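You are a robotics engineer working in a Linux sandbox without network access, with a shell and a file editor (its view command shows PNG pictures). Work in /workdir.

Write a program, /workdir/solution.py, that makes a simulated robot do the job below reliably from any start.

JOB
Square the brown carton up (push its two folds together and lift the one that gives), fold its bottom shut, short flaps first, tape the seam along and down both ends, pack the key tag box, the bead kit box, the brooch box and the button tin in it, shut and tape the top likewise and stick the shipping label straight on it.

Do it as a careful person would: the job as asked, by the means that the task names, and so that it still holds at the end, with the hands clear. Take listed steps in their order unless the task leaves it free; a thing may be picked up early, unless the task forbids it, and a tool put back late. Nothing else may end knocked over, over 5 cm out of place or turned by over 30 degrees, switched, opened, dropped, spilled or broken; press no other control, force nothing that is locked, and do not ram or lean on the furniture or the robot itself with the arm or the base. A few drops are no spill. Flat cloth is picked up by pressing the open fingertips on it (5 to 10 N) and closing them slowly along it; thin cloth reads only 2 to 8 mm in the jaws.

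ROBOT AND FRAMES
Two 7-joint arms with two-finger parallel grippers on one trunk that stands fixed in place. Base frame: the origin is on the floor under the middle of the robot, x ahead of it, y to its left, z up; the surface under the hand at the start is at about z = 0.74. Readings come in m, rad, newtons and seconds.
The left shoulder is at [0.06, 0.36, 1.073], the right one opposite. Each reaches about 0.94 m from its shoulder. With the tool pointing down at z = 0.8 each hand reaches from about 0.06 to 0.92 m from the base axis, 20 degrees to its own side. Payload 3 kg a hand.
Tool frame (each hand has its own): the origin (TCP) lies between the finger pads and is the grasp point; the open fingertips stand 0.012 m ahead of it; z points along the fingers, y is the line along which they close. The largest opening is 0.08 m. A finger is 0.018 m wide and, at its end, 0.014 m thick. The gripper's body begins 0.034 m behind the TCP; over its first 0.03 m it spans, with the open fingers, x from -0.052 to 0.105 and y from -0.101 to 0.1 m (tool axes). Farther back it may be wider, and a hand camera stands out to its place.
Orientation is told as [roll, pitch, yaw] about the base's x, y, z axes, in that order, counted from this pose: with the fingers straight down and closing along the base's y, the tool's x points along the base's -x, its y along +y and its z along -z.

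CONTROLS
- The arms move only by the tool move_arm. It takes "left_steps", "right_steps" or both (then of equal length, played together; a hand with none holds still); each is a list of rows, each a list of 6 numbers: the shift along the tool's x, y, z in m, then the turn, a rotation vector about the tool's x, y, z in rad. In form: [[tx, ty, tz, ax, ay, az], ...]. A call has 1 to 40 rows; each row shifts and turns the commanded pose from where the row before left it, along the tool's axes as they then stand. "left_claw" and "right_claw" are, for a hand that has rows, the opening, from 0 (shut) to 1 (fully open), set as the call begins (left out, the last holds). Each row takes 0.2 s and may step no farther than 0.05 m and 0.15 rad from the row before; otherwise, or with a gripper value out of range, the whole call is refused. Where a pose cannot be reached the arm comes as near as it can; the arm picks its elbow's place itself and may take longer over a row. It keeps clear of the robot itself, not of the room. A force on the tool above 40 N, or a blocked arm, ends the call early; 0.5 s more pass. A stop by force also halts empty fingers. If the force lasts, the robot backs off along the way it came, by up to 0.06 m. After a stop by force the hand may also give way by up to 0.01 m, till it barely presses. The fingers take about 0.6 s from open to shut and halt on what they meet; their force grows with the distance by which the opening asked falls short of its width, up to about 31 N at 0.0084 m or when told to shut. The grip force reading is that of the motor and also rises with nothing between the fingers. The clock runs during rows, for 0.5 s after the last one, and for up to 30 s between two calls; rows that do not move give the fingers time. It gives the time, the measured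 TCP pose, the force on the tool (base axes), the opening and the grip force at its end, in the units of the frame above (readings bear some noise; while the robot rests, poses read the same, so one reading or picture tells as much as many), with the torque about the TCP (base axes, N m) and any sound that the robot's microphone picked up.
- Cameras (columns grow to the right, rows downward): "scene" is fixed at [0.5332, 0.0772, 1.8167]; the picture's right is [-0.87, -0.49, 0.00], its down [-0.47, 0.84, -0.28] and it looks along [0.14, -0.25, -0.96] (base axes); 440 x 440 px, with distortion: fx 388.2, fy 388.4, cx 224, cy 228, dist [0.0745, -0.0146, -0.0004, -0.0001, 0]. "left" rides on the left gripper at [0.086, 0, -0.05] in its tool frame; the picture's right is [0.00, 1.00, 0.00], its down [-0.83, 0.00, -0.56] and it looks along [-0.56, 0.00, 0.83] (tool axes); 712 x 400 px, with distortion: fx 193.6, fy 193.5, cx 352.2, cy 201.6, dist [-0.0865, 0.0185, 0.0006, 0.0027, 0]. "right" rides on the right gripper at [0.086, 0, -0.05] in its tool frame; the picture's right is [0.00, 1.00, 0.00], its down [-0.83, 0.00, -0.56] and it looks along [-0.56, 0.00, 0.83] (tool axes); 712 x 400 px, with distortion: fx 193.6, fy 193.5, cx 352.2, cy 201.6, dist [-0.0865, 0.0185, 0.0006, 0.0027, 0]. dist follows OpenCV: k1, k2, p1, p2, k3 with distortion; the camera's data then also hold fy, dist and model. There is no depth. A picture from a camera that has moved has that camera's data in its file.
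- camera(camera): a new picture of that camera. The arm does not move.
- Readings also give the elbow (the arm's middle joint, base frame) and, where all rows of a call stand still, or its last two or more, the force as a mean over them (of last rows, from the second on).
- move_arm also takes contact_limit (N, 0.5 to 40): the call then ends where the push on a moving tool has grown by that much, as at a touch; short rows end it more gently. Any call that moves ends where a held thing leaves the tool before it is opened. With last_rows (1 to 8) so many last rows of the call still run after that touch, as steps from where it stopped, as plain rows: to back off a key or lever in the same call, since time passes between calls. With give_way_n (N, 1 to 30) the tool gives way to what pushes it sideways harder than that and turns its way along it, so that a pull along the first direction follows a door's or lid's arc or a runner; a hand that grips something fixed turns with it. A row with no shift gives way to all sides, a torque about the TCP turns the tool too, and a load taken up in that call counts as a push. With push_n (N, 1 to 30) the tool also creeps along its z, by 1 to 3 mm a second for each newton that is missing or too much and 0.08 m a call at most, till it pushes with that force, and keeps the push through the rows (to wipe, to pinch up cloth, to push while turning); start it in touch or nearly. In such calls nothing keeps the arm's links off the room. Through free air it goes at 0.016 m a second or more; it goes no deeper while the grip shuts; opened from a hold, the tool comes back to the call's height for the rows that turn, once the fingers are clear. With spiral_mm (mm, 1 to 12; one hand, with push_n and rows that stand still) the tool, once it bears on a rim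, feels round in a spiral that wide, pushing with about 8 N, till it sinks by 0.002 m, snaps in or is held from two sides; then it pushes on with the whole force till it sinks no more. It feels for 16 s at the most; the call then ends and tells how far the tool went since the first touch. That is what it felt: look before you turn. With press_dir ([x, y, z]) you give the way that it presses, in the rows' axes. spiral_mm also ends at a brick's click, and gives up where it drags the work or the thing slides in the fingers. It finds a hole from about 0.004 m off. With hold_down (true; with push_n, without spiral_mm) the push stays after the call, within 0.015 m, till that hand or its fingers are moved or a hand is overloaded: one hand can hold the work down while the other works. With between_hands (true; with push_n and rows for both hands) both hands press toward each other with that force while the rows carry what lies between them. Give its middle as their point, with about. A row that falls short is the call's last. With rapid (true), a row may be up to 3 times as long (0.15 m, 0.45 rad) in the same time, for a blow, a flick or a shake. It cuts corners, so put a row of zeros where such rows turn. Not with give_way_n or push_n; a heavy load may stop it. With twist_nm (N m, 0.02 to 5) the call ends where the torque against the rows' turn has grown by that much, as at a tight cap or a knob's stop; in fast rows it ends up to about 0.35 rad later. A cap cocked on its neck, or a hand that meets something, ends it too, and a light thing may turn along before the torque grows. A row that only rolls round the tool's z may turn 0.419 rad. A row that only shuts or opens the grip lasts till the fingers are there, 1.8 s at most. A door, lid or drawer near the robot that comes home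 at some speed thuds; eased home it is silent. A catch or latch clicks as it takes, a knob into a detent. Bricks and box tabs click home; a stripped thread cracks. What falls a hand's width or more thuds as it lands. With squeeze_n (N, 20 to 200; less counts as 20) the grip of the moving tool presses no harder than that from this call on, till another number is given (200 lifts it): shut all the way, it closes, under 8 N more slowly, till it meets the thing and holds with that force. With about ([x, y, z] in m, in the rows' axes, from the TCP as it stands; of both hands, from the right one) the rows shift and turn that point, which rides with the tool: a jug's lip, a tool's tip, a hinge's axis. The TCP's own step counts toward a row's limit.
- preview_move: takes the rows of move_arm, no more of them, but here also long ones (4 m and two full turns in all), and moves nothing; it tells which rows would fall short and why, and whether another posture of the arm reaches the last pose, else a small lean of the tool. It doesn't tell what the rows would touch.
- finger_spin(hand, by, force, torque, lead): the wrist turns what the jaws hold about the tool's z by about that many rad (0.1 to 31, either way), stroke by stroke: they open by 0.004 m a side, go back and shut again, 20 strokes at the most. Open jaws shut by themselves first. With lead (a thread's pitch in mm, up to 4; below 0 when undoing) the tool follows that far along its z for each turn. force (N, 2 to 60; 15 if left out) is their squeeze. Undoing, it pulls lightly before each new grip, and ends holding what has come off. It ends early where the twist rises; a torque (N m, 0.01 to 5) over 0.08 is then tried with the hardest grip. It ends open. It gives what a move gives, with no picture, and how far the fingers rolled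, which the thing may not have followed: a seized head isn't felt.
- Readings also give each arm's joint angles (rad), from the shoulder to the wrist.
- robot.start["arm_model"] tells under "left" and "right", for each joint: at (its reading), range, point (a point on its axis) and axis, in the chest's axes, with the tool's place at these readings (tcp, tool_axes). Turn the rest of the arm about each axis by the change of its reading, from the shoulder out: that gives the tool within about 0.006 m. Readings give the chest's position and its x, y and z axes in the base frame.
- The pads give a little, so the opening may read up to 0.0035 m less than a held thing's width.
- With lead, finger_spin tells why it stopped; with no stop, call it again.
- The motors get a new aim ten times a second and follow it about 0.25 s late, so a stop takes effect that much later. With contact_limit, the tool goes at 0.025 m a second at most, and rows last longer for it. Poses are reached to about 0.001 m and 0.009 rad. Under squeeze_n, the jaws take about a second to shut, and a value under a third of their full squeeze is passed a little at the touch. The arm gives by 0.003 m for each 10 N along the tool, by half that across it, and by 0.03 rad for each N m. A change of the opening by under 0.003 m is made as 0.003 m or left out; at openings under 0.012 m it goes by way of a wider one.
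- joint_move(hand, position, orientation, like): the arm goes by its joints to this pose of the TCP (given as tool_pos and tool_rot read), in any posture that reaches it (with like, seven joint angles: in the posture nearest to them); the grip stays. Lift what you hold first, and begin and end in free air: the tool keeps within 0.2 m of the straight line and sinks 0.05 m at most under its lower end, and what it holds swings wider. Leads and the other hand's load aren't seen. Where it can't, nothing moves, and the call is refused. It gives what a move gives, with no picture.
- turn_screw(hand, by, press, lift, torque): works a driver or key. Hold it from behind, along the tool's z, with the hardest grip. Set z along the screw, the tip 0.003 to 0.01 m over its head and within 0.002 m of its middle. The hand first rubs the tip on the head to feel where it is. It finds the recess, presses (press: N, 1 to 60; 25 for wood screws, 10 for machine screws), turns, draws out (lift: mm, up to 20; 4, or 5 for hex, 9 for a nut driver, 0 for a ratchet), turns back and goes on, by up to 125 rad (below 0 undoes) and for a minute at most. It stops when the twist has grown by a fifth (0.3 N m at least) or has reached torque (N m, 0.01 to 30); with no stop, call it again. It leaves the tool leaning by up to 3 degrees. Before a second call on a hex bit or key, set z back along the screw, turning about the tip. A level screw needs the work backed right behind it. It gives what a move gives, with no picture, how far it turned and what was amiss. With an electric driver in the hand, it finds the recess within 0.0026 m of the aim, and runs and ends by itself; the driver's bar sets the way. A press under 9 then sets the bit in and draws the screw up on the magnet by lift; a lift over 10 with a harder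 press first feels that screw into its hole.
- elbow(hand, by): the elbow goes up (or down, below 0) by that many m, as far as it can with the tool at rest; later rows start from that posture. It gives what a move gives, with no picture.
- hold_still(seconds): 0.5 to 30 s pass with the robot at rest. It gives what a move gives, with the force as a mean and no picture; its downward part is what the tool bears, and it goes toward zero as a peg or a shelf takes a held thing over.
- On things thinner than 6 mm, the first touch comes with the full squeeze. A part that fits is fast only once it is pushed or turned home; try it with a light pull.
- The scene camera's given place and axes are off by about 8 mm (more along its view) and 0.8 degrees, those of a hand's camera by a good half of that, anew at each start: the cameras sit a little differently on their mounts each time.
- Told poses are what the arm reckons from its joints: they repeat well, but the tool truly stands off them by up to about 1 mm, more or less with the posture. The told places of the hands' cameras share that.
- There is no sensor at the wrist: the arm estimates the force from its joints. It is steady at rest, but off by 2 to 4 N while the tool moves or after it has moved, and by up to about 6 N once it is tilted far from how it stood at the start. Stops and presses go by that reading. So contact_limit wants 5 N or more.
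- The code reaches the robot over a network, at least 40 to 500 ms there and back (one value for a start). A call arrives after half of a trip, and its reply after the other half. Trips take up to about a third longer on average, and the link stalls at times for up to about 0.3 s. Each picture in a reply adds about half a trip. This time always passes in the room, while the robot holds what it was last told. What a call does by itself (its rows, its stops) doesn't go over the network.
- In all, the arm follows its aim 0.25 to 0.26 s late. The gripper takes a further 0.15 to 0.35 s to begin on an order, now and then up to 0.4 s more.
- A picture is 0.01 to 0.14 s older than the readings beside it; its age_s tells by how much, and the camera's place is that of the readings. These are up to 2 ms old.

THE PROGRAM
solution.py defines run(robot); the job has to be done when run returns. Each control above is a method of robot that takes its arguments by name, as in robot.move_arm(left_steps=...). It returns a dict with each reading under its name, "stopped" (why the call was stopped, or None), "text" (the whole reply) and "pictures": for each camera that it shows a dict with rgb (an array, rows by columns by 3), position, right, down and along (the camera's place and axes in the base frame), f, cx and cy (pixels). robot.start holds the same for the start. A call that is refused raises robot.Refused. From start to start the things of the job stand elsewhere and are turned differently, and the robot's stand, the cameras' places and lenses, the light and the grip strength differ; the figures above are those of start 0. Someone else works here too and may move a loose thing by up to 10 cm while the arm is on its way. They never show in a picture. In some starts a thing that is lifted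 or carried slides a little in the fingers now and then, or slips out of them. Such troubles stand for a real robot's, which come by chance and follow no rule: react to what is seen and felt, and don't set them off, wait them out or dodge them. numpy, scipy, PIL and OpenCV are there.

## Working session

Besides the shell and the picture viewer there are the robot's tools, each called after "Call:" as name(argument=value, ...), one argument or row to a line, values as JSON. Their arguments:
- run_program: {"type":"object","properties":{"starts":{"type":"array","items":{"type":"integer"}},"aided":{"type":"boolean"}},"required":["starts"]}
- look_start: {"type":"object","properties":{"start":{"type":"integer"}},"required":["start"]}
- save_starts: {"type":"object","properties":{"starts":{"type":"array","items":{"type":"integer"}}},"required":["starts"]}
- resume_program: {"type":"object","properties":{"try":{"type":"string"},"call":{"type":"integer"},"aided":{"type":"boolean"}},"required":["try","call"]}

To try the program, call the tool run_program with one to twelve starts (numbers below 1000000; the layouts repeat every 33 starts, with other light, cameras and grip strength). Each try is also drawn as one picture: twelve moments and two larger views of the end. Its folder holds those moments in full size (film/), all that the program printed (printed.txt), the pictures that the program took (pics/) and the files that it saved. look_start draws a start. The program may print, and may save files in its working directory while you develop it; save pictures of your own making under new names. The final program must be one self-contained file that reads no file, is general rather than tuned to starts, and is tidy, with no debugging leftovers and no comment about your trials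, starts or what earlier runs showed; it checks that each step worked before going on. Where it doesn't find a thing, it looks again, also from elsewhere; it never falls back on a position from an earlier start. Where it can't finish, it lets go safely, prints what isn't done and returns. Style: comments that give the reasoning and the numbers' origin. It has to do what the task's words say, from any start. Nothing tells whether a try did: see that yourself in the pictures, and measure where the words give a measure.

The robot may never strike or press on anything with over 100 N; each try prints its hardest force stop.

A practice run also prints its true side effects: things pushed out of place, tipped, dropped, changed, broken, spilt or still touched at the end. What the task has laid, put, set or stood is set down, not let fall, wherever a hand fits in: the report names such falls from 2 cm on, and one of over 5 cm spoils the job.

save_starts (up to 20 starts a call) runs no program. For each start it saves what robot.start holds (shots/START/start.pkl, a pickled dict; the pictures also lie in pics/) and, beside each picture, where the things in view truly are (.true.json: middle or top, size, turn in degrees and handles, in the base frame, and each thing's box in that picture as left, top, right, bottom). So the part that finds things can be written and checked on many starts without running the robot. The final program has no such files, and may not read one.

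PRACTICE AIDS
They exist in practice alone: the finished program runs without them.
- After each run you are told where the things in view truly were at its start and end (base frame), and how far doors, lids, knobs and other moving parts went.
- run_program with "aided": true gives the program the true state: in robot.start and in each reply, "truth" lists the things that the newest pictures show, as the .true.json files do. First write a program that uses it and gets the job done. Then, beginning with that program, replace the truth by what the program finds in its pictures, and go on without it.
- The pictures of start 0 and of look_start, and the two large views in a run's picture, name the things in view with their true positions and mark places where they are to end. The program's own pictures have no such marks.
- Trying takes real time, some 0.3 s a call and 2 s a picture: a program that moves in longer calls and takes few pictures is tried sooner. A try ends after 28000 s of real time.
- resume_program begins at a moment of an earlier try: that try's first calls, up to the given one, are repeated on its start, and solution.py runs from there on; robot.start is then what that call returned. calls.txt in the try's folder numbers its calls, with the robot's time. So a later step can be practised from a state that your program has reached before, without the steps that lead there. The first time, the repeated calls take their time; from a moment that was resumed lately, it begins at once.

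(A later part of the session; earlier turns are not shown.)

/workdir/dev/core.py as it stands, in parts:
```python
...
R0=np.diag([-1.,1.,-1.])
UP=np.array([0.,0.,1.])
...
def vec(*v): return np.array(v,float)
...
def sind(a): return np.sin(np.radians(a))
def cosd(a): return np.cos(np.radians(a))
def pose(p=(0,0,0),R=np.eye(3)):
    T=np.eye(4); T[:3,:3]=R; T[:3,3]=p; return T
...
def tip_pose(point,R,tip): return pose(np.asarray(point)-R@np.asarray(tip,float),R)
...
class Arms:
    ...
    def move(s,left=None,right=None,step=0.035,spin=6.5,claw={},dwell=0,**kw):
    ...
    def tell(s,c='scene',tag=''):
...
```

```bash
cd /workdir; ls; ls runs; ls runs/011_start1/pics | head -80; cat dev/core.py; cat dev/e5.py
```

```text
dev
kt.py
last.sh
mont.py
pics
runs
shots
solution.py
start0
t1.py
tab.py
tmp
v.py
002_start1
004_start1
005_start1
006_start1
007_start4
008_start4
009_start4
010_start1
011_start1
000_left.json
000_left.png
000_right.json
000_right.png
000_scene.json
000_scene.png
016_left.json
016_left.png
018_left.json
018_left.png
021_left.json
021_left.png
023_left.json
023_left.png
026_left.json
026_left.png
028_left.json
028_left.png
031_left.json
031_left.png
033_left.json
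033_left.png
036_left.json
036_left.png
038_left.json
038_left.png
041_left.json
041_left.png
043_left.json
043_left.png
045_scene.json
045_scene.png
import numpy as np, cv2, pickle, json
from scipy.spatial.transform import Rotation as Rot
from PIL import Image
HANDS=('left','right')
R0=np.diag([-1.,1.,-1.])
UP=np.array([0.,0.,1.])
TABLE=0.74
def vec(*v): return np.array(v,float)
def unit(v): return np.asarray(v,float)/np.linalg.norm(v)
def turn(axis,deg): return Rot.from_rotvec(unit(axis)*np.radians(deg)).as_matrix()
def Rx(a): return turn((1,0,0),a)
def Ry(a): return turn((0,1,0),a)
def Rz(a): return turn((0,0,1),a)
def sind(a): return np.sin(np.radians(a))
def cosd(a): return np.cos(np.radians(a))
def pose(p=(0,0,0),R=np.eye(3)):
    T=np.eye(4); T[:3,:3]=R; T[:3,3]=p; return T
def inv(T): return pose(-T[:3,:3].T@T[:3,3],T[:3,:3].T)
def at(T,p): return np.asarray(p,float)@T[:3,:3].T+T[:3,3]
def shifted(T,d): return pose(T[:3,3]+d,T[:3,:3])
def axes(z,x):
    z=unit(z); x=unit(np.asarray(x,float)-np.dot(x,z)*z); return np.column_stack([x,np.cross(z,x),z])
def tip_pose(point,R,tip): return pose(np.asarray(point)-R@np.asarray(tip,float),R)
def about(point,axis,deg):
    R=turn(axis,deg); return pose(point-R@point,R)
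def angle_between(A,B): return np.degrees(Rot.from_matrix(A[:3,:3].T@B[:3,:3]).magnitude())
def blend(A,B,s):
    rv=Rot.from_matrix(A[:3,:3].T@B[:3,:3]).as_rotvec()
    return pose(A[:3,3]+s*(B[:3,3]-A[:3,3]),A[:3,:3]@Rot.from_rotvec(rv*s).as_matrix())
LOG=open('log.txt','w')
def log(*a):
    print(*[np.round(x,4).tolist() if isinstance(x,(np.ndarray,float)) else x for x in a],file=LOG); LOG.flush()
class Arms:
    def __init__(s,robot):
        s.robot=robot; s.now=robot.start; s.aim={h:s.measured(h) for h in HANDS}; s.calls=0; s.truth={}
        s.note(robot.start)
    def note(s,r):
        for t in r.get('truth') or []: s.truth[t['name'].replace('brown carton ','')]=t
    def measured(s,h):
        return pose(s.now[h+'_tool_pos'],Rot.from_euler('xyz',s.now[h+'_tool_rot']).as_matrix()@R0)
    def force(s,h): return np.array(s.now[h+'_contact_force'])
    def width(s,h): return s.now[h+'_width']
    def joints(s,h): return np.array(s.now[h+'_joint angles'])
    def move(s,left=None,right=None,step=0.035,spin=6.5,claw={},dwell=0,**kw):
        paths={h:([p] if isinstance(p,np.ndarray) else list(p)) for h,p in zip(HANDS,(left,right)) if p is not None}
        dense={h:[s.aim[h]] for h in paths}
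        for k in range(len(next(iter(paths.values())))):
            n=1
            for h in paths:
                A,B=dense[h][-1],paths[h][k]
                n=max(n,int(np.ceil(np.linalg.norm(A[:3,3]-B[:3,3])/step-1e-6)),int(np.ceil(angle_between(A,B)/spin-1e-6)))
            for h in paths:
                A=dense[h][-1]; dense[h]+=[blend(A,paths[h][k],(i+1)/n) for i in range(n)]
        for h in dense: dense[h]+=[dense[h][-1]]*dwell
        N=len(next(iter(dense.values())))-1
        for i in range(0,N,40):
            args=dict(kw)
            for h,d in dense.items():
                rows=[]
                for A,B in zip(d[i:i+40],d[i+1:i+41]):
                    D=inv(A)@B; rows.append([float(x) for x in (*D[:3,3],*Rot.from_matrix(D[:3,:3]).as_rotvec())])
                args[h+'_steps']=rows
                if h in claw and i==0: args[h+'_claw']=float(np.clip(claw[h]/0.08,0,1))
            s.now=s.robot.move_arm(**args); s.calls+=1
            for h,d in dense.items():
                M=s.measured(h); E=d[min(i+40,N)]
                off=np.linalg.norm(M[:3,3]-E[:3,3])>0.006+np.linalg.norm(s.force(h))/1500 or angle_between(M,E)>3.5
                if off and not s.now['stopped']: s.now['stopped']='short'; log('   !! SHORT',h,s.joints(h))
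                s.aim[h]=M if s.now['stopped'] else E
            if s.now['stopped']: break
        extra=[l for l in s.now['text'].split('\n') if not l.startswith(('time_s','left','right','chest','stops so far'))]
        for h in dense:
            M=s.measured(h)
            log('#%d t%.0f'%(s.calls,s.now['time_s']),h[0].upper(),M[:3,3],'err',np.round((M[:3,3]-dense[h][-1][:3,3])*1000,1),'%.1f'%angle_between(M,dense[h][-1]),'F',s.force(h),'T',s.now[h+'_torque'],'w',s.width(h),s.now[h+'_gripper_force'])
        if extra: log('   >>',' | '.join(extra)[:300])
        return s.now['stopped']
    def jump(s,h,T,like=None):
        kw={} if like is None else {'like':[float(x) for x in like]}
        s.now=s.robot.joint_move(hand=h,position=[float(x) for x in T[:3,3]],orientation=[float(x) for x in Rot.from_matrix(T[:3,:3]@R0).as_euler('xyz')],**kw); s.calls+=1
        s.aim[h]=T; M=s.measured(h)
        log('#%d t%.0f jump'%(s.calls,s.now['time_s']),h,M[:3,3],'err',np.round((M[:3,3]-T[:3,3])*1000,1),'%.1f'%angle_between(M,T),s.joints(h),s.now['stopped'])
    def grip(s,h,w,**kw): return s.move(**{h:s.aim[h]},claw={h:w},**kw)
    def wait(s,t): s.now=s.robot.hold_still(seconds=t); s.calls+=1
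    def look(s,c):
        r=s.robot.camera(camera=c); s.calls+=1; s.note(r); s.fresh=[t['name'].replace('brown carton ','') for t in r.get('truth') or []]
        return r['pictures'][c]
    def tell(s,c='scene',tag=''):
        s.look(c); T=s.truth
        out=[]
        for n in s.fresh:
            t=T[n]
            if 'now' in t: out.append('%s=%.0f'%(''.join(w[:2] for w in n.split()[:2]),t['now']))
        for n in ('brown carton','red tape gun'):
            if n in s.fresh: out.append('%s %s yaw %s tilt %s'%(n,T[n]['centre'],T[n]['yaw'],T[n]['tilt']))
        log('  TRUTH#%d'%s.calls,tag,' '.join(sorted(out)))
def run(robot):
    b=Arms(robot)
    t=b.truth['red tape gun']
    G=pose((*t['centre'][:2],TABLE+0.029),Rz(t['yaw']))
    H=pose((-0.05,-0.0165,0),R0)           # hand in gun frame
    ROLLER=vec(0.141,-0.050,0)
    def gun(P,lean,tr=vec(-1,0,0)):
        a=-UP*cosd(lean)-tr*sind(lean); s=-tr*cosd(lean)+UP*sind(lean)
        R=np.column_stack([a,s,np.cross(a,s)])
        return tip_pose(P,R,ROLLER)@H
    def show(tag):
        t=b.truth['red tape gun']
        if 'red tape gun' in b.fresh: log('   gun',tag,t['centre'],t['handles'],t['yaw'],t['tilt'], 'expected',(b.measured('right')@inv(H))[:3,3],'roller',at(b.measured('right')@inv(H),ROLLER))
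        log(set(b.fresh)-{n for n in b.fresh if 'flap' in n or 'wall' in n or 'box' in n})
    b.move(right=shifted(G@H,UP*0.08),claw={'right':0.05})
    b.move(right=G@H,step=0.015)
    b.grip('right',0.0)
    b.move(right=shifted(G@H,UP*0.08),step=0.02)
    b.move(right=gun(vec(0.76,-0.2,0.88),70),step=0.03,spin=6)
    RL=Rx(-25)@Rz(-90)@R0
    b.move(left=pose((0.66,-0.11,0.85),RL),claw={'left':0.08})
    b.move(left=pose((0.66,-0.11,0.775),RL))
    b.move(left=pose((0.66,-0.11,0.757),RL),step=0.005)
    b.move(right=gun(vec(0.75,-0.2,0.775),40),step=0.02,spin=5)
    b.move(right=gun(vec(0.75,-0.2,0.74),40),step=0.004,contact_limit=5)
    P=at(b.aim['right']@inv(H),ROLLER); z=P[2]-0.003
    b.move(right=gun(vec(0.75,-0.2,z),40),step=0.004)
    b.tell('left'); show('touch')
    for x in (0.73,0.70,0.66,0.63):
        b.move(right=gun(vec(x,-0.2,z),40),step=0.005); b.tell('left'); show(x)
    b.move(right=gun(vec(0.63,-0.2,z+0.02),40),step=0.005); b.tell('left'); show('lift')
    for l in (20,0,-15,-30):
        b.move(right=gun(vec(0.63,-0.2,z+0.02),l),step=0.02,spin=3); b.tell('left'); show(l)
    b.move(right=gun(vec(0.63,-0.2,z+0.06),-30),step=0.005); b.tell('left'); show('up')
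    b.move(right=gun(vec(0.63,-0.2,z+0.10),10),step=0.01); b.tell('left'); show('up')
    b.tell('scene')
```

```bash
cd /workdir; cat v.py; cat runs/011_start1/log.txt; P=runs/011_start1/pics; python v.py tmp/a.png 2 1 $P/016_left.png:r180 $P/018_left.png:r180 $P/023_left.png:r180 $P/026_left.png:r180 $P/028_left.png:r180 $P/031_left.png:r180; python v.py tmp/b.png 2 1 $P/033_left.png:r180 $P/036_left.png:r180 $P/038_left.png:r180 $P/041_left.png:r180 $P/043_left.png:r180 $P/045_scene.png
```

```text
import sys, numpy as np
from PIL import Image, ImageDraw
# usage: v.py out cols scale file[:x0,y0,x1,y1][:r180] ...
out,cols,scale=sys.argv[1],int(sys.argv[2]),float(sys.argv[3])
ims=[]
for f in sys.argv[4:]:
    p=f.split(':'); im=Image.open(p[0]).convert('RGB')
    for q in p[1:]:
        if q[0]=='r': im=im.rotate(int(q[1:]),expand=True)
        else: im=im.crop(tuple(map(int,q.split(','))))
    im=im.resize((int(im.width*scale),int(im.height*scale)),Image.LANCZOS)
    ImageDraw.Draw(im).text((3,3),p[0].split('/')[-1],fill='yellow')
    ims.append(im)
w=max(i.width for i in ims);h=max(i.height for i in ims)
o=Image.new('RGB',(w*cols,h*((len(ims)+cols-1)//cols)))
for k,i in enumerate(ims): o.paste(i,(w*(k%cols),h*(k//cols)))
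o.save(out)
#1 t3 R [0.6332, -0.4854, 0.8499] err [-0.1, -0.5, 0.9] 0.1 F [0.6, -1.1, 1.2] T [0.08, 0.13, 0.0] w 0.0501 0.1
#2 t5 R [0.6329, -0.4847, 0.7698] err [-0.4, 0.2, 0.8] 0.3 F [0.0, -1.5, 1.9] T [0.25, 0.04, 0.18] w 0.0501 0.0
#3 t6 R [0.6327, -0.4848, 0.7699] err [-0.6, 0.1, 0.9] 0.3 F [-0.1, -1.8, 1.6] T [0.04, -0.32, 0.09] w 0.022 33.2
#4 t8 R [0.6332, -0.4857, 0.8501] err [-0.1, -0.8, 1.1] 0.4 F [-0.3, -0.3, -3.7] T [-0.27, 0.32, 0.03] w 0.022 33.3
#5 t12 R [0.593, -0.2002, 0.9775] err [1.0, -0.2, 0.7] 0.2 F [0.2, -2.0, -5.1] T [0.17, 0.13, 0.03] w 0.022 33.1
#6 t16 L [0.6604, -0.1097, 0.8499] err [0.4, 0.3, -0.1] 0.1 F [-1.3, 0.5, -1.1] T [0.03, 0.22, 0.2] w 0.08 0.0
#7 t18 L [0.6609, -0.11, 0.7747] err [0.9, 0.0, -0.3] 0.1 F [-2.0, -0.1, -0.9] T [0.01, 0.03, 0.26] w 0.08 0.0
#8 t20 L [0.6611, -0.1101, 0.766] err [1.1, -0.1, 9.0] 0.6 F [-5.5, 2.5, 16.0] T [0.11, -0.03, 0.13] w 0.0796 0.0
#9 t22 R [0.6532, -0.1999, 0.9435] err [0.3, 0.1, 0.7] 0.2 F [-0.9, -1.4, -4.2] T [0.08, 0.07, 0.03] w 0.022 33.0
#10 t24 R [0.6532, -0.2003, 0.9323] err [0.3, -0.3, 24.5] 0.4 F [0.5, 0.2, -3.5] T [0.11, 0.04, 0.19] w 0.0218 33.6
   >> stopped in row 5 (right hand): the force on the tool changed by as much as was asked; the commanded pose now lies on the row's line, as far along as the tool got
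#11 t25 R [0.6534, -0.1998, 0.9318] err [0.5, 0.2, 1.8] 0.7 F [0.8, 1.0, 2.4] T [0.02, -0.46, 0.17] w 0.0218 33.3
  TRUTH#12  babo=0 bato=0 bawa=178 frbo=0 frto=0 lebo=0 leto=0 lewa=2 red tape gun [0.7, -0.199, 0.904] yaw 0.0 tilt 90
   gun touch [0.7, -0.199, 0.904] [[0.626, -0.199, 0.964]] 0.0 90 expected [0.6985, -0.1999, 0.9046] roller [0.7525, -0.2003, 0.7651]
{'label feeder', 'shipping label', 'inside', 'red tape gun', 'button tin'}
#13 t27 R [0.633, -0.1997, 0.9316] err [0.1, 0.3, 1.6] 0.9 F [1.1, -0.4, 1.8] T [0.12, -0.69, 0.04] w 0.0218 33.5
  TRUTH#14  babo=0 bato=0 bawa=178 frbo=0 frto=0 lebo=0 leto=0 lewa=2 red tape gun [0.679, -0.199, 0.904] yaw 0.0 tilt 90
   gun 0.73 [0.679, -0.199, 0.904] [[0.605, -0.199, 0.964]] 0.0 90 expected [0.6782, -0.1999, 0.9046] roller [0.7327, -0.2003, 0.7653]
{'label feeder', 'shipping label', 'inside', 'red tape gun', 'button tin'}
#15 t30 R [0.6033, -0.1999, 0.9318] err [0.4, 0.1, 1.8] 0.7 F [-0.9, 0.3, 3.6] T [0.18, -0.68, 0.01] w 0.0218 33.4
  TRUTH#16  babo=0 bato=0 bawa=178 frbo=0 frto=0 lebo=0 leto=0 lewa=2 red tape gun [0.649, -0.199, 0.905] yaw 0.0 tilt 90
   gun 0.7 [0.649, -0.199, 0.905] [[0.575, -0.199, 0.964]] 0.0 90 expected [0.6484, -0.2001, 0.9047] roller [0.7025, -0.2005, 0.7652]
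{'label feeder', 'shipping label', 'inside', 'red tape gun', 'button tin'}
#17 t34 R [0.5634, -0.1998, 0.9321] err [0.5, 0.2, 2.1] 0.6 F [2.0, -0.7, 1.6] T [0.24, -0.51, 0.02] w 0.0218 32.6
  TRUTH#18  babo=0 bato=0 bawa=178 frbo=0 frto=0 lebo=0 leto=0 lewa=2 red tape gun [0.61, -0.199, 0.905] yaw 0.0 tilt 90
   gun 0.66 [0.61, -0.199, 0.905] [[0.536, -0.199, 0.964]] 0.0 90 expected [0.6085, -0.1999, 0.9049] roller [0.6623, -0.2003, 0.7653]
{'label feeder', 'shipping label', 'inside', 'red tape gun', 'button tin'}
#19 t36 R [0.5338, -0.2003, 0.9326] err [0.9, -0.3, 2.6] 0.3 F [1.3, 1.0, -0.5] T [0.33, -0.42, 0.15] w 0.0218 32.8
  TRUTH#20  babo=0 bato=0 bawa=178 frbo=0 frto=0 lebo=0 leto=0 lewa=2 red tape gun [0.58, -0.2, 0.905] yaw 0.0 tilt 90
   gun 0.63 [0.58, -0.2, 0.905] [[0.506, -0.2, 0.965]] 0.0 90 expected [0.5787, -0.2004, 0.9052] roller [0.6319, -0.2007, 0.7653]
{'label feeder', 'shipping label', 'inside', 'red tape gun', 'button tin'}
#21 t39 R [0.5343, -0.2006, 0.951] err [1.4, -0.6, 1.0] 0.6 F [0.4, -1.4, -5.9] T [0.18, 0.22, 0.03] w 0.022 32.6
  TRUTH#22  babo=0 bato=0 bawa=178 frbo=0 frto=0 lebo=0 leto=0 lewa=2 red tape gun [0.58, -0.2, 0.923] yaw 0.0 tilt 90
   gun lift [0.58, -0.2, 0.923] [[0.507, -0.2, 0.984]] 0.0 90 expected [0.5788, -0.2008, 0.9228] roller [0.6297, -0.2012, 0.7822]
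{'label feeder', 'shipping label', 'inside', 'red tape gun', 'button tin'}
#23 t42 R [0.5969, -0.1997, 0.9734] err [0.7, 0.3, 0.4] 0.3 F [0.9, -0.1, -3.1] T [-0.06, 0.01, 0.14] w 0.022 32.8
  TRUTH#24  babo=0 bato=0 bawa=178 frbo=0 frto=0 lebo=0 leto=0 lewa=2 red tape gun [0.63, -0.199, 0.931] yaw 1.0 tilt 90
   gun 20 [0.63, -0.199, 0.931] [[0.583, -0.2, 1.013]] 1.0 90 expected [0.6293, -0.1995, 0.9319] roller [0.6299, -0.1994, 0.7823]
{'label feeder', 'shipping label', 'inside', 'red tape gun', 'button tin'}
#25 t45 R [0.6644, -0.1996, 0.973] err [0.9, 0.4, -0.1] 0.2 F [-1.0, -1.2, -5.7] T [0.12, 0.02, -0.03] w 0.022 32.9
  TRUTH#26  babo=0 bato=0 bawa=178 frbo=0 frto=-0 lebo=0 leto=0 lewa=2 red tape gun [0.681, -0.199, 0.922] yaw 145.0 tilt 90
   gun 0 [0.681, -0.199, 0.922] [[0.665, -0.199, 1.016]] 145.0 90 expected [0.6807, -0.1995, 0.923] roller [0.6303, -0.1992, 0.7821]
{'label feeder', 'shipping label', 'inside', 'red tape gun', 'button tin'}
#27 t48 R [0.7129, -0.1995, 0.9563] err [1.1, 0.5, -1.6] 0.3 F [-1.5, -0.9, -4.1] T [-0.09, -0.22, -0.1] w 0.022 32.4
  TRUTH#28  babo=0 bato=0 bawa=178 frbo=0 frto=-0 lebo=0 leto=0 lewa=2 red tape gun [0.716, -0.199, 0.903] yaw 179.0 tilt 90
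   gun -15 [0.716, -0.199, 0.903] [[0.724, -0.199, 0.998]] 179.0 90 expected [0.7156, -0.1994, 0.9037] roller [0.6302, -0.1994, 0.7809]
{'label feeder', 'shipping label', 'inside', 'red tape gun', 'button tin'}
#29 t51 R [0.7552, -0.1993, 0.9288] err [0.7, 0.7, -2.0] 0.5 F [-0.4, -2.0, -5.7] T [0.2, -0.22, 0.02] w 0.022 33.4
  TRUTH#30  babo=0 bato=0 bawa=178 frbo=0 frto=0 lebo=0 leto=0 lewa=2 red tape gun [0.744, -0.199, 0.876] yaw 179.0 tilt 90
   gun -30 [0.744, -0.199, 0.876] [[0.777, -0.199, 0.966]] 179.0 90 expected [0.7441, -0.1992, 0.8773] roller [0.6296, -0.1986, 0.781]
{'label feeder', 'shipping label', 'inside', 'red tape gun', 'button tin'}
#31 t54 R [0.7554, -0.1998, 0.9697] err [0.9, 0.2, -1.1] 0.5 F [0.5, -1.1, -4.9] T [0.09, -0.16, -0.01] w 0.022 33.7
  TRUTH#32  babo=0 bato=0 bawa=178 frbo=0 frto=-0 lebo=0 leto=0 lewa=2 red tape gun [0.745, -0.199, 0.917] yaw 179.0 tilt 90
   gun up [0.745, -0.199, 0.917] [[0.777, -0.2, 1.006]] 179.0 90 expected [0.7443, -0.1997, 0.9182] roller [0.6298, -0.1992, 0.8219]
{'label feeder', 'shipping label', 'inside', 'red tape gun', 'button tin'}
#33 t59 R [0.6313, -0.1999, 1.0547] err [1.5, 0.1, -1.3] 0.7 F [0.1, -0.8, -3.5] T [0.03, 0.02, 0.02] w 0.022 32.9
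  TRUTH#34  babo=0 bato=0 bawa=178 frbo=0 frto=0 lebo=0 leto=0 lewa=2 red tape gun [0.657, -0.199, 1.008] yaw 0.0 tilt 90
   gun up [0.657, -0.199, 1.008] [[0.624, -0.199, 1.097]] 0.0 90 expected [0.6557, -0.1999, 1.008] roller [0.6292, -0.2002, 0.8608]
{'label feeder', 'shipping label', 'inside', 'red tape gun', 'button tin'}
  TRUTH#35  babo=0 bato=0 bawa=178 frbo=0 frto=-0 lebo=0 leto=0 lewa=2 red tape gun [0.657, -0.199, 1.008] yaw 0.0 tilt 90
```

View /workdir/tmp/a.png

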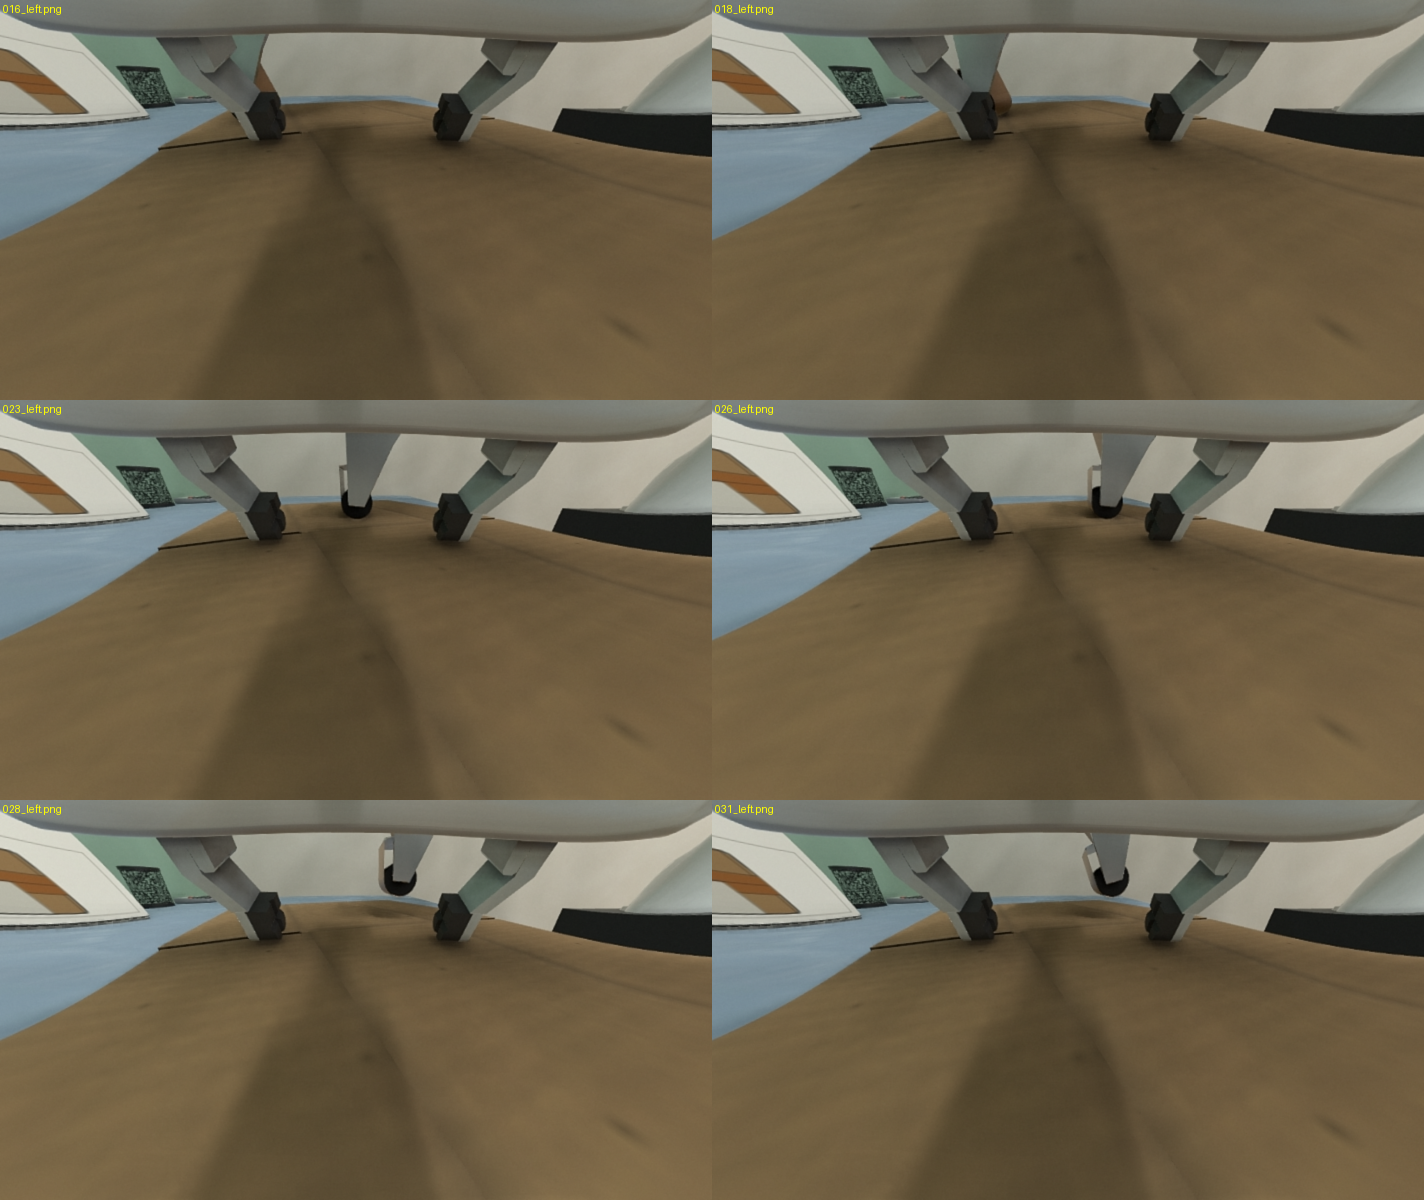

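View /workdir/tmp/b.png

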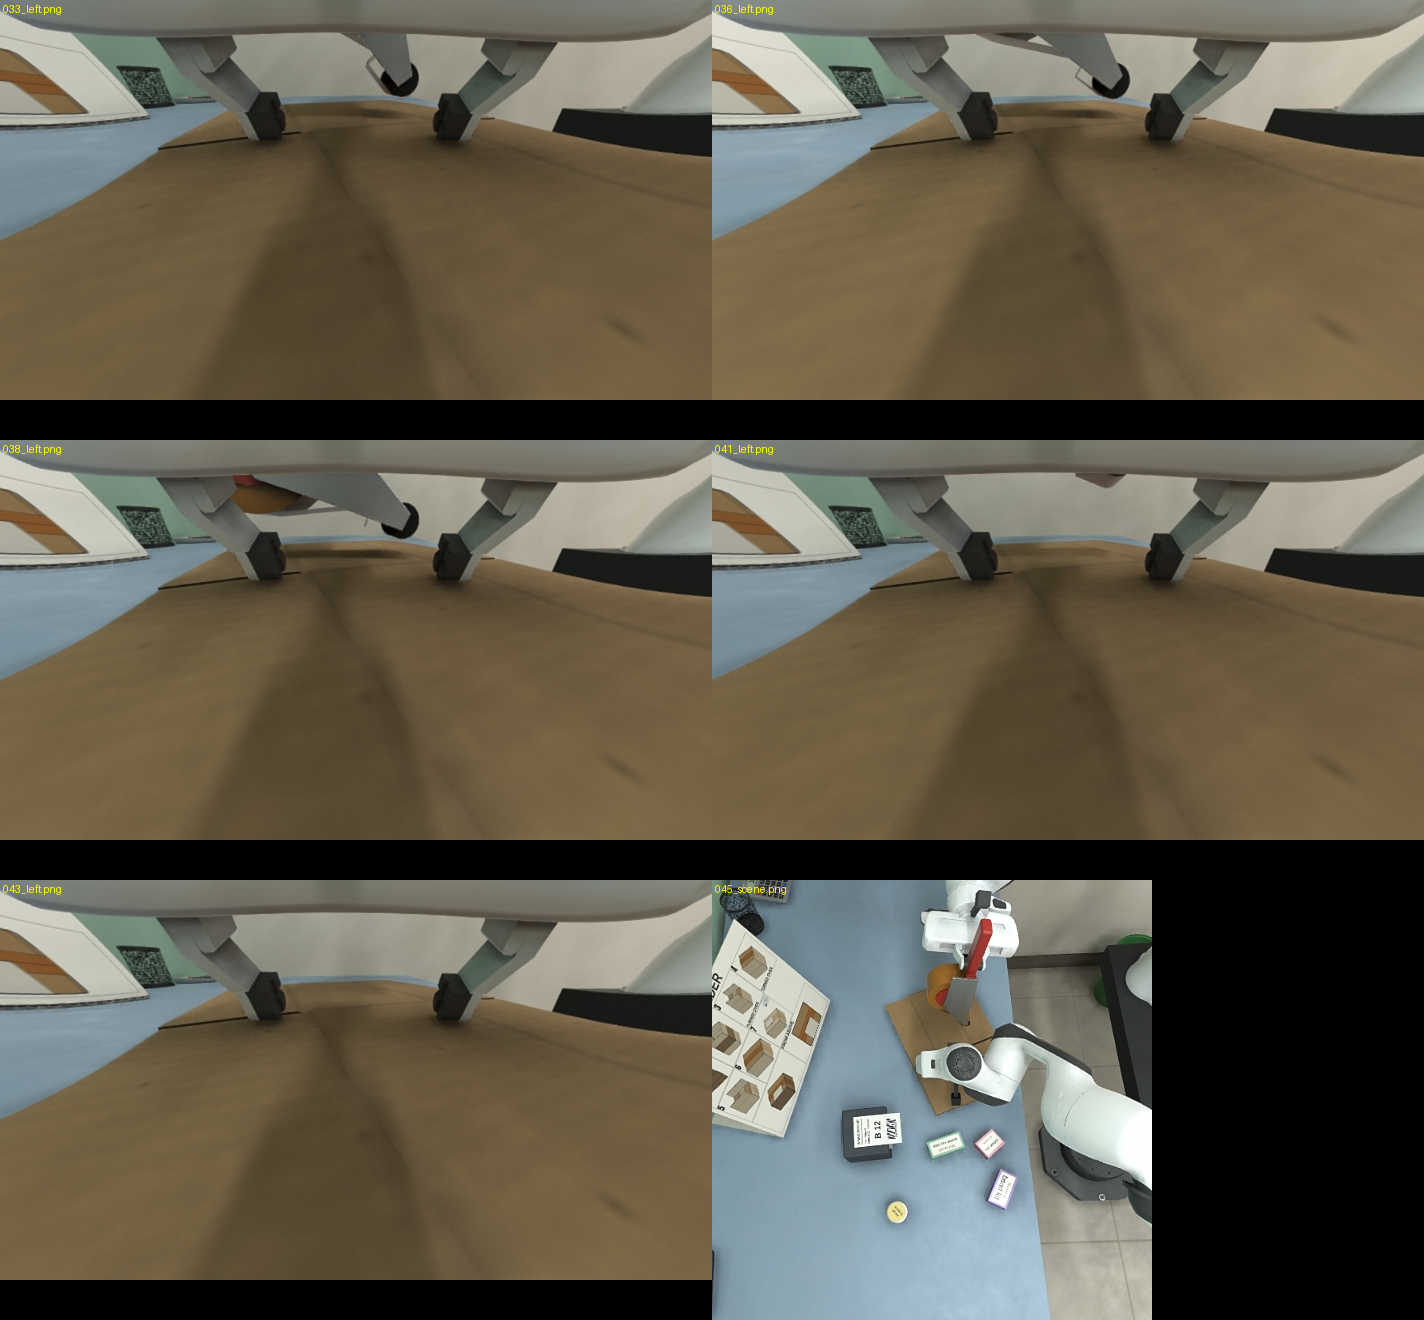

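```bash
cd /workdir; P=runs/011_start1/pics; python v.py tmp/a.png 2 3.2 $P/026_left.png:r180:280,20,480,140 $P/028_left.png:r180:280,20,480,140 $P/031_left.png:r180:280,20,480,140 $P/033_left.png:r180:280,20,480,140 $P/036_left.png:r180:250,20,450,140 $P/038_left.png:r180:230,20,430,140; ls runs/010_start1/pics; cat dev/e4.py
```

```text
000_left.json
000_left.png
000_right.json
000_right.png
000_scene.json
000_scene.png
005_right.json
005_right.png
007_right.json
007_right.png
010_scene.json
010_scene.png
012_scene.json
012_scene.png
014_left.json
014_left.png
017_left.json
017_left.png
020_left.json
020_left.png
028_left.json
028_left.png
def run(robot):
    b=Arms(robot)
    b.tell(); b.tell('left')
    t=b.truth['brown carton']; w=b.truth['back wall']
    ex=Rz(t['yaw'])[:,0]; ey=Rz(t['yaw'])[:,1]
    Cp=np.array(w['pivot']); log(Cp,w)
    def corner(th,dl=0,pre=0.005):
        D=np.sqrt(0.22**2+0.15**2+2*0.22*0.15*cosd(th))
        d0=np.degrees(np.arctan2(0.22*sind(th),0.15+0.22*cosd(th)))
        d=max(d0,dl) if dl<89 else dl
        u=-ex*cosd(d)+UP*sind(d)
        hd=max(d,42)
        R=axes(ex*cosd(hd)-UP*sind(hd),-ey)
        out=0.0035/sind(th/2)-0.006/np.tan(np.radians(th/2))
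        return tip_pose(Cp+u*(D+out-pre),R,(0,0,0.012))
    b.move(left=shifted(b.aim['left'],UP*0.03),claw={'left':0.012})
    b.move(left=corner(31,pre=-0.04))
    b.move(left=corner(31,pre=0.0),step=0.01); b.tell('left')
    b.move(left=[corner(a,pre=0.009) for a in (35,45,55,65,75,85)]+[corner(88,pre=0.012)],step=0.012); b.tell()
    b.move(right=shifted(b.aim['right'],ex*0.06+UP*0.04)); b.tell()
    b.move(right=pose((0.35,-0.55,1.0),b.aim['right'][:3,:3]))
    for top in (120,150,170):
        seq=[a for a in range(90,top+1,5)]
        b.move(left=[corner(a,90 if a>130 else 0,pre=0.008) for a in seq],step=0.012); b.tell('scene',top)
        if top<170:
            continue
    b.move(left=[corner(a,90,pre=0.004) for a in range(165,40,-10)],step=0.012); b.tell('scene','free')
    b.tell('left')
```

View /workdir/tmp/a.png

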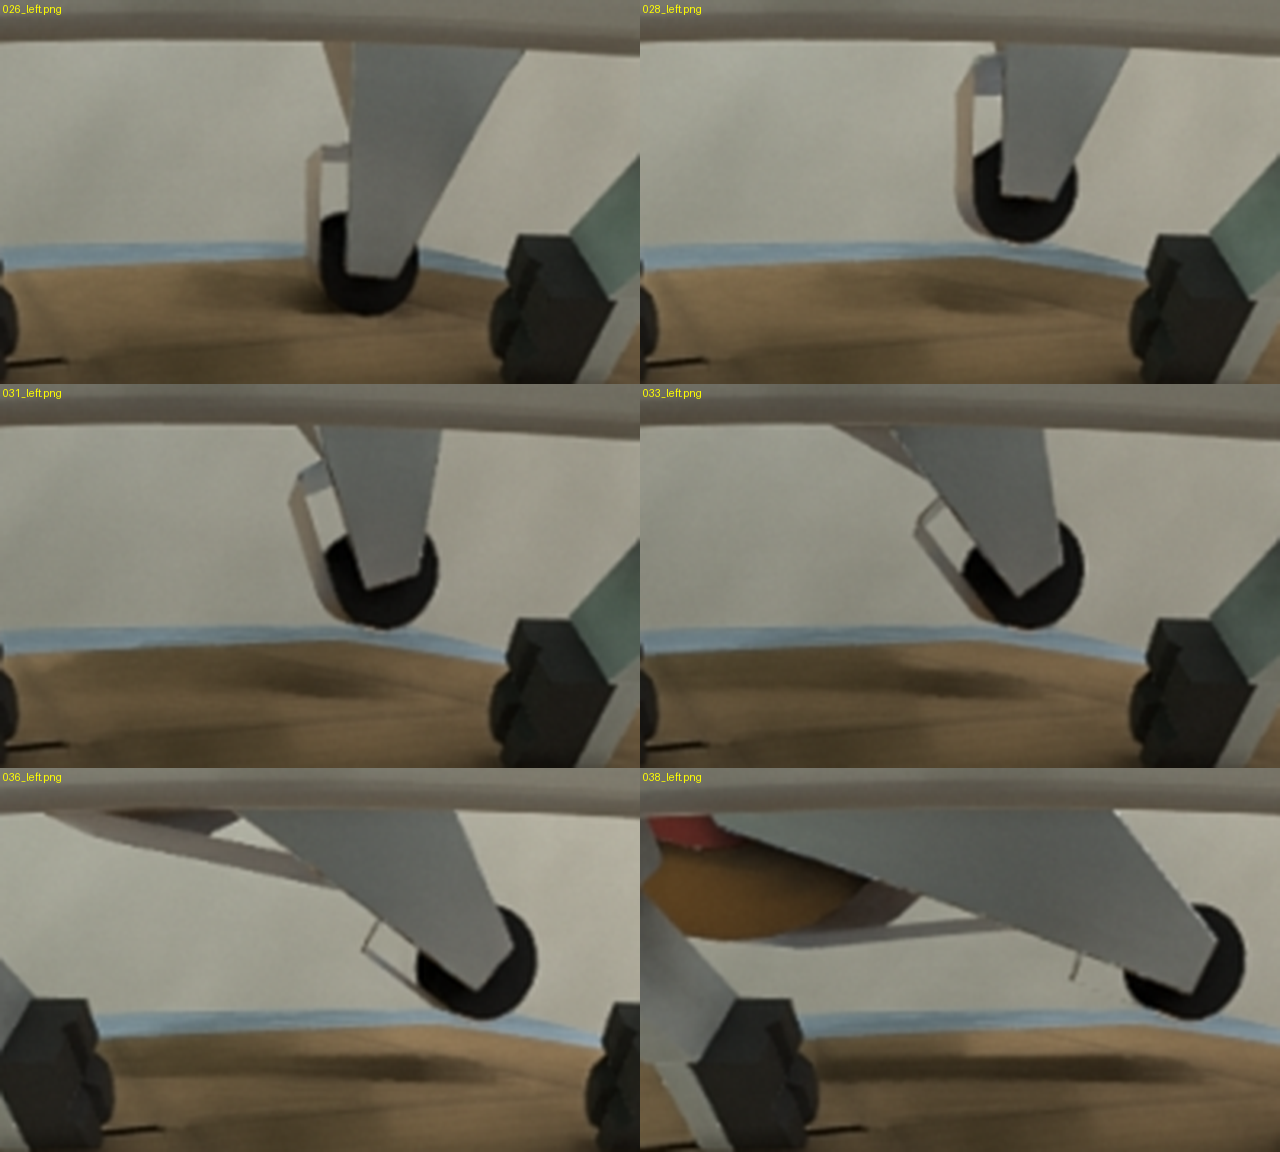

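```bash
cd /workdir; cat runs/011_start1/calls.txt | cut -c1-150 | head -30; cat > dev/e6.py <<'EOF'
def run(robot):
    b=Arms(robot)
    H=pose((-0.05,-0.0165,0),R0)           # hand in gun frame
    ROLLER=vec(0.141,-0.050,0)
    def gun(P,lean,tr=vec(-1,0,0)):
        a=-UP*cosd(lean)-tr*sind(lean); s=-tr*cosd(lean)+UP*sind(lean)
        R=np.column_stack([a,s,np.cross(a,s)])
        return tip_pose(P,R,ROLLER)@H
    b.aim['right']=gun(vec(0.75,-0.2,0.775),40)
    b.move(right=gun(vec(0.75,-0.2,0.775),40))
    for lean in (40,5,-33):
        b.move(right=gun(vec(0.72,-0.2,0.785),lean),step=0.02,spin=4)
        b.move(right=gun(vec(0.72,-0.2,0.766),lean),step=0.01)
        b.move(right=gun(vec(0.72,-0.2,0.756),lean),step=0.004,dwell=5)
        b.move(right=gun(vec(0.66,-0.2,0.756),lean),step=0.005); b.tell('left')
        b.move(right=gun(vec(0.66,-0.2,0.78),lean),step=0.005); b.tell('left')
EOF
cat dev/core.py dev/e6.py > solution.py
```

```text
1 2.6 s move_arm
2 4.8 s move_arm
3 6.3 s move_arm
4 8.1 s move_arm
5 12.3 s move_arm
6 16.3 s move_arm
7 17.9 s move_arm
8 19.6 s move_arm
9 21.8 s move_arm
10 23.7 s move_arm
11 24.9 s move_arm
12 25.4 s camera
13 27.4 s move_arm
14 27.9 s camera
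15 30.3 s move_arm
16 30.8 s camera
17 33.6 s move_arm
18 34.1 s camera
19 36.5 s move_arm
20 37.0 s camera
21 39.0 s move_arm
22 39.5 s camera
23 42.1 s move_arm
24 42.6 s camera
25 45.3 s move_arm
26 45.8 s camera
27 48.0 s move_arm
28 48.5 s camera
29 50.8 s move_arm
30 51.2 s camera
```

Call:
resume_program(
  try="011_start1",
  call=9,
  aided=true,
)

```text
start 1: the program ran to its end; ended at 62 s after 22 calls; force stops 0; side effects: order carton left is still touched; order carton left top is still touched; order tape gun is still touched; picture: runs/012_start1/film.png
truly, at the start (base frame, m): brown carton middle [0.634, -0.112, 0.742], turned -68.0 degrees; key tag box middle [0.692, 0.117, 0.754], turned 17.0 degrees; brown carton inside top [0.592, -0.129, 0.818], turned -68.0 degrees; bead kit box middle [0.558, 0.233, 0.757], turned 63.0 degrees; brooch box middle [0.58, 0.118, 0.756], turned -141.0 degrees; button tin middle [0.818, 0.276, 0.754], turned -49.0 degrees; shipping label middle [0.86, 0.084, 0.815], turned -86.0 degrees; brown carton back bottom flap middle [0.606, -0.284, 0.751], turned to 0.0 degrees (shut 90.0, open 0.0); brown carton front bottom flap middle [0.551, -0.145, 0.742], turned to 0.0 degrees (shut 90.0, open 0.0); brown carton left bottom flap middle [0.542, -0.111, 0.748], turned to 0.0 degrees (shut 90.0, open 0.0); brown carton back wall middle [0.689, -0.252, 0.751], turned to 178.0 degrees (shut 90.0, open 0.0); brown carton left wall middle [0.621, -0.08, 0.748], turned to 2.0 degrees (shut 90.0, open 0.0); brown carton back top flap middle [0.772, -0.219, 0.751], turned to 0.0 degrees (shut 90.0, open 0.0); red tape gun middle [0.682, -0.465, 0.769], turned 4.0 degrees; brown carton front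 top flap middle [0.717, -0.08, 0.742], turned to 0.0 degrees (shut 90.0, open 0.0); brown carton left top flap middle [0.7, -0.048, 0.748], turned to 0.0 degrees (shut 90.0, open 0.0)
truly, at the end (base frame, m): key tag box middle [0.692, 0.117, 0.754], turned 17.0 degrees; brown carton inside top [0.594, -0.129, 0.818], turned -68.0 degrees; bead kit box middle [0.558, 0.233, 0.757], turned 63.0 degrees; brooch box middle [0.58, 0.118, 0.756], turned -141.0 degrees; button tin middle [0.818, 0.276, 0.754], turned -49.0 degrees; shipping label middle [0.86, 0.084, 0.815], turned -86.0 degrees; brown carton left wall middle [0.623, -0.08, 0.748], turned to 2.0 degrees (shut 90.0, open 0.0); brown carton front top flap middle [0.718, -0.08, 0.742], turned to -0.0 degrees (shut 90.0, open 0.0); brown carton left top flap middle [0.702, -0.049, 0.748], turned to 0.3 degrees (shut 90.0, open 0.0); red tape gun middle [0.78, -0.2, 0.869], turned -179.0 degrees; brown carton front bottom flap middle [0.553, -0.146, 0.742], turned to 0.0 degrees (shut 90.0, open 0.0); brown carton left bottom flap middle [0.544, -0.111, 0.748], turned to 0.0 degrees (shut 90.0, open 0.0); brown carton back wall middle [0.69, -0.252, 0.751], turned to 178.0 degrees (shut 90.0, open 0.0); brown carton back top flap middle [0.773, -0.22, 0.751], turned to 0.5 degrees (shut 90.0, open 0.0); brown carton back bottom flap middle [0.608, -0.285, 0.751], turned to 0.0 degrees (shut 90.0, open 0.0); label feeder middle [0.886, 0.085, 0.777], turned -86.0 degrees
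truly, parts that move: brown carton back bottom flap turns from 90 (shut) to 0 (open) degrees: 0 at the start, 0 to 0 on the way, 0 at the end; brown carton front bottom flap turns from 90 (shut) to 0 (open) degrees: 0 at the start, 0 to 0 on the way, 0 at the end; brown carton left bottom flap turns from 90 (shut) to 0 (open) degrees: 0 at the start, 0 to 0 on the way, 0 at the end; brown carton back wall turns from 90 (shut) to 0 (open) degrees: 178 at the start, 178 to 178 on the way, 178 at the end; brown carton left wall turns from 90 (shut) to 0 (open) degrees: 2 at the start, 2 to 2 on the way, 2 at the end; brown carton back top flap turns from 90 (shut) to 0 (open) degrees: 0 at the start, 0 to 0.5 on the way, 0.5 at the end; brown carton front top flap turns from 90 (shut) to 0 (open) degrees: 0 at the start, 0 to 0 on the way, -0 at the end; brown carton left top flap turns from 90 (shut) to 0 (open) degrees: 0 at the start, 0 to 0.4 on the way, 0.3 at the end
```

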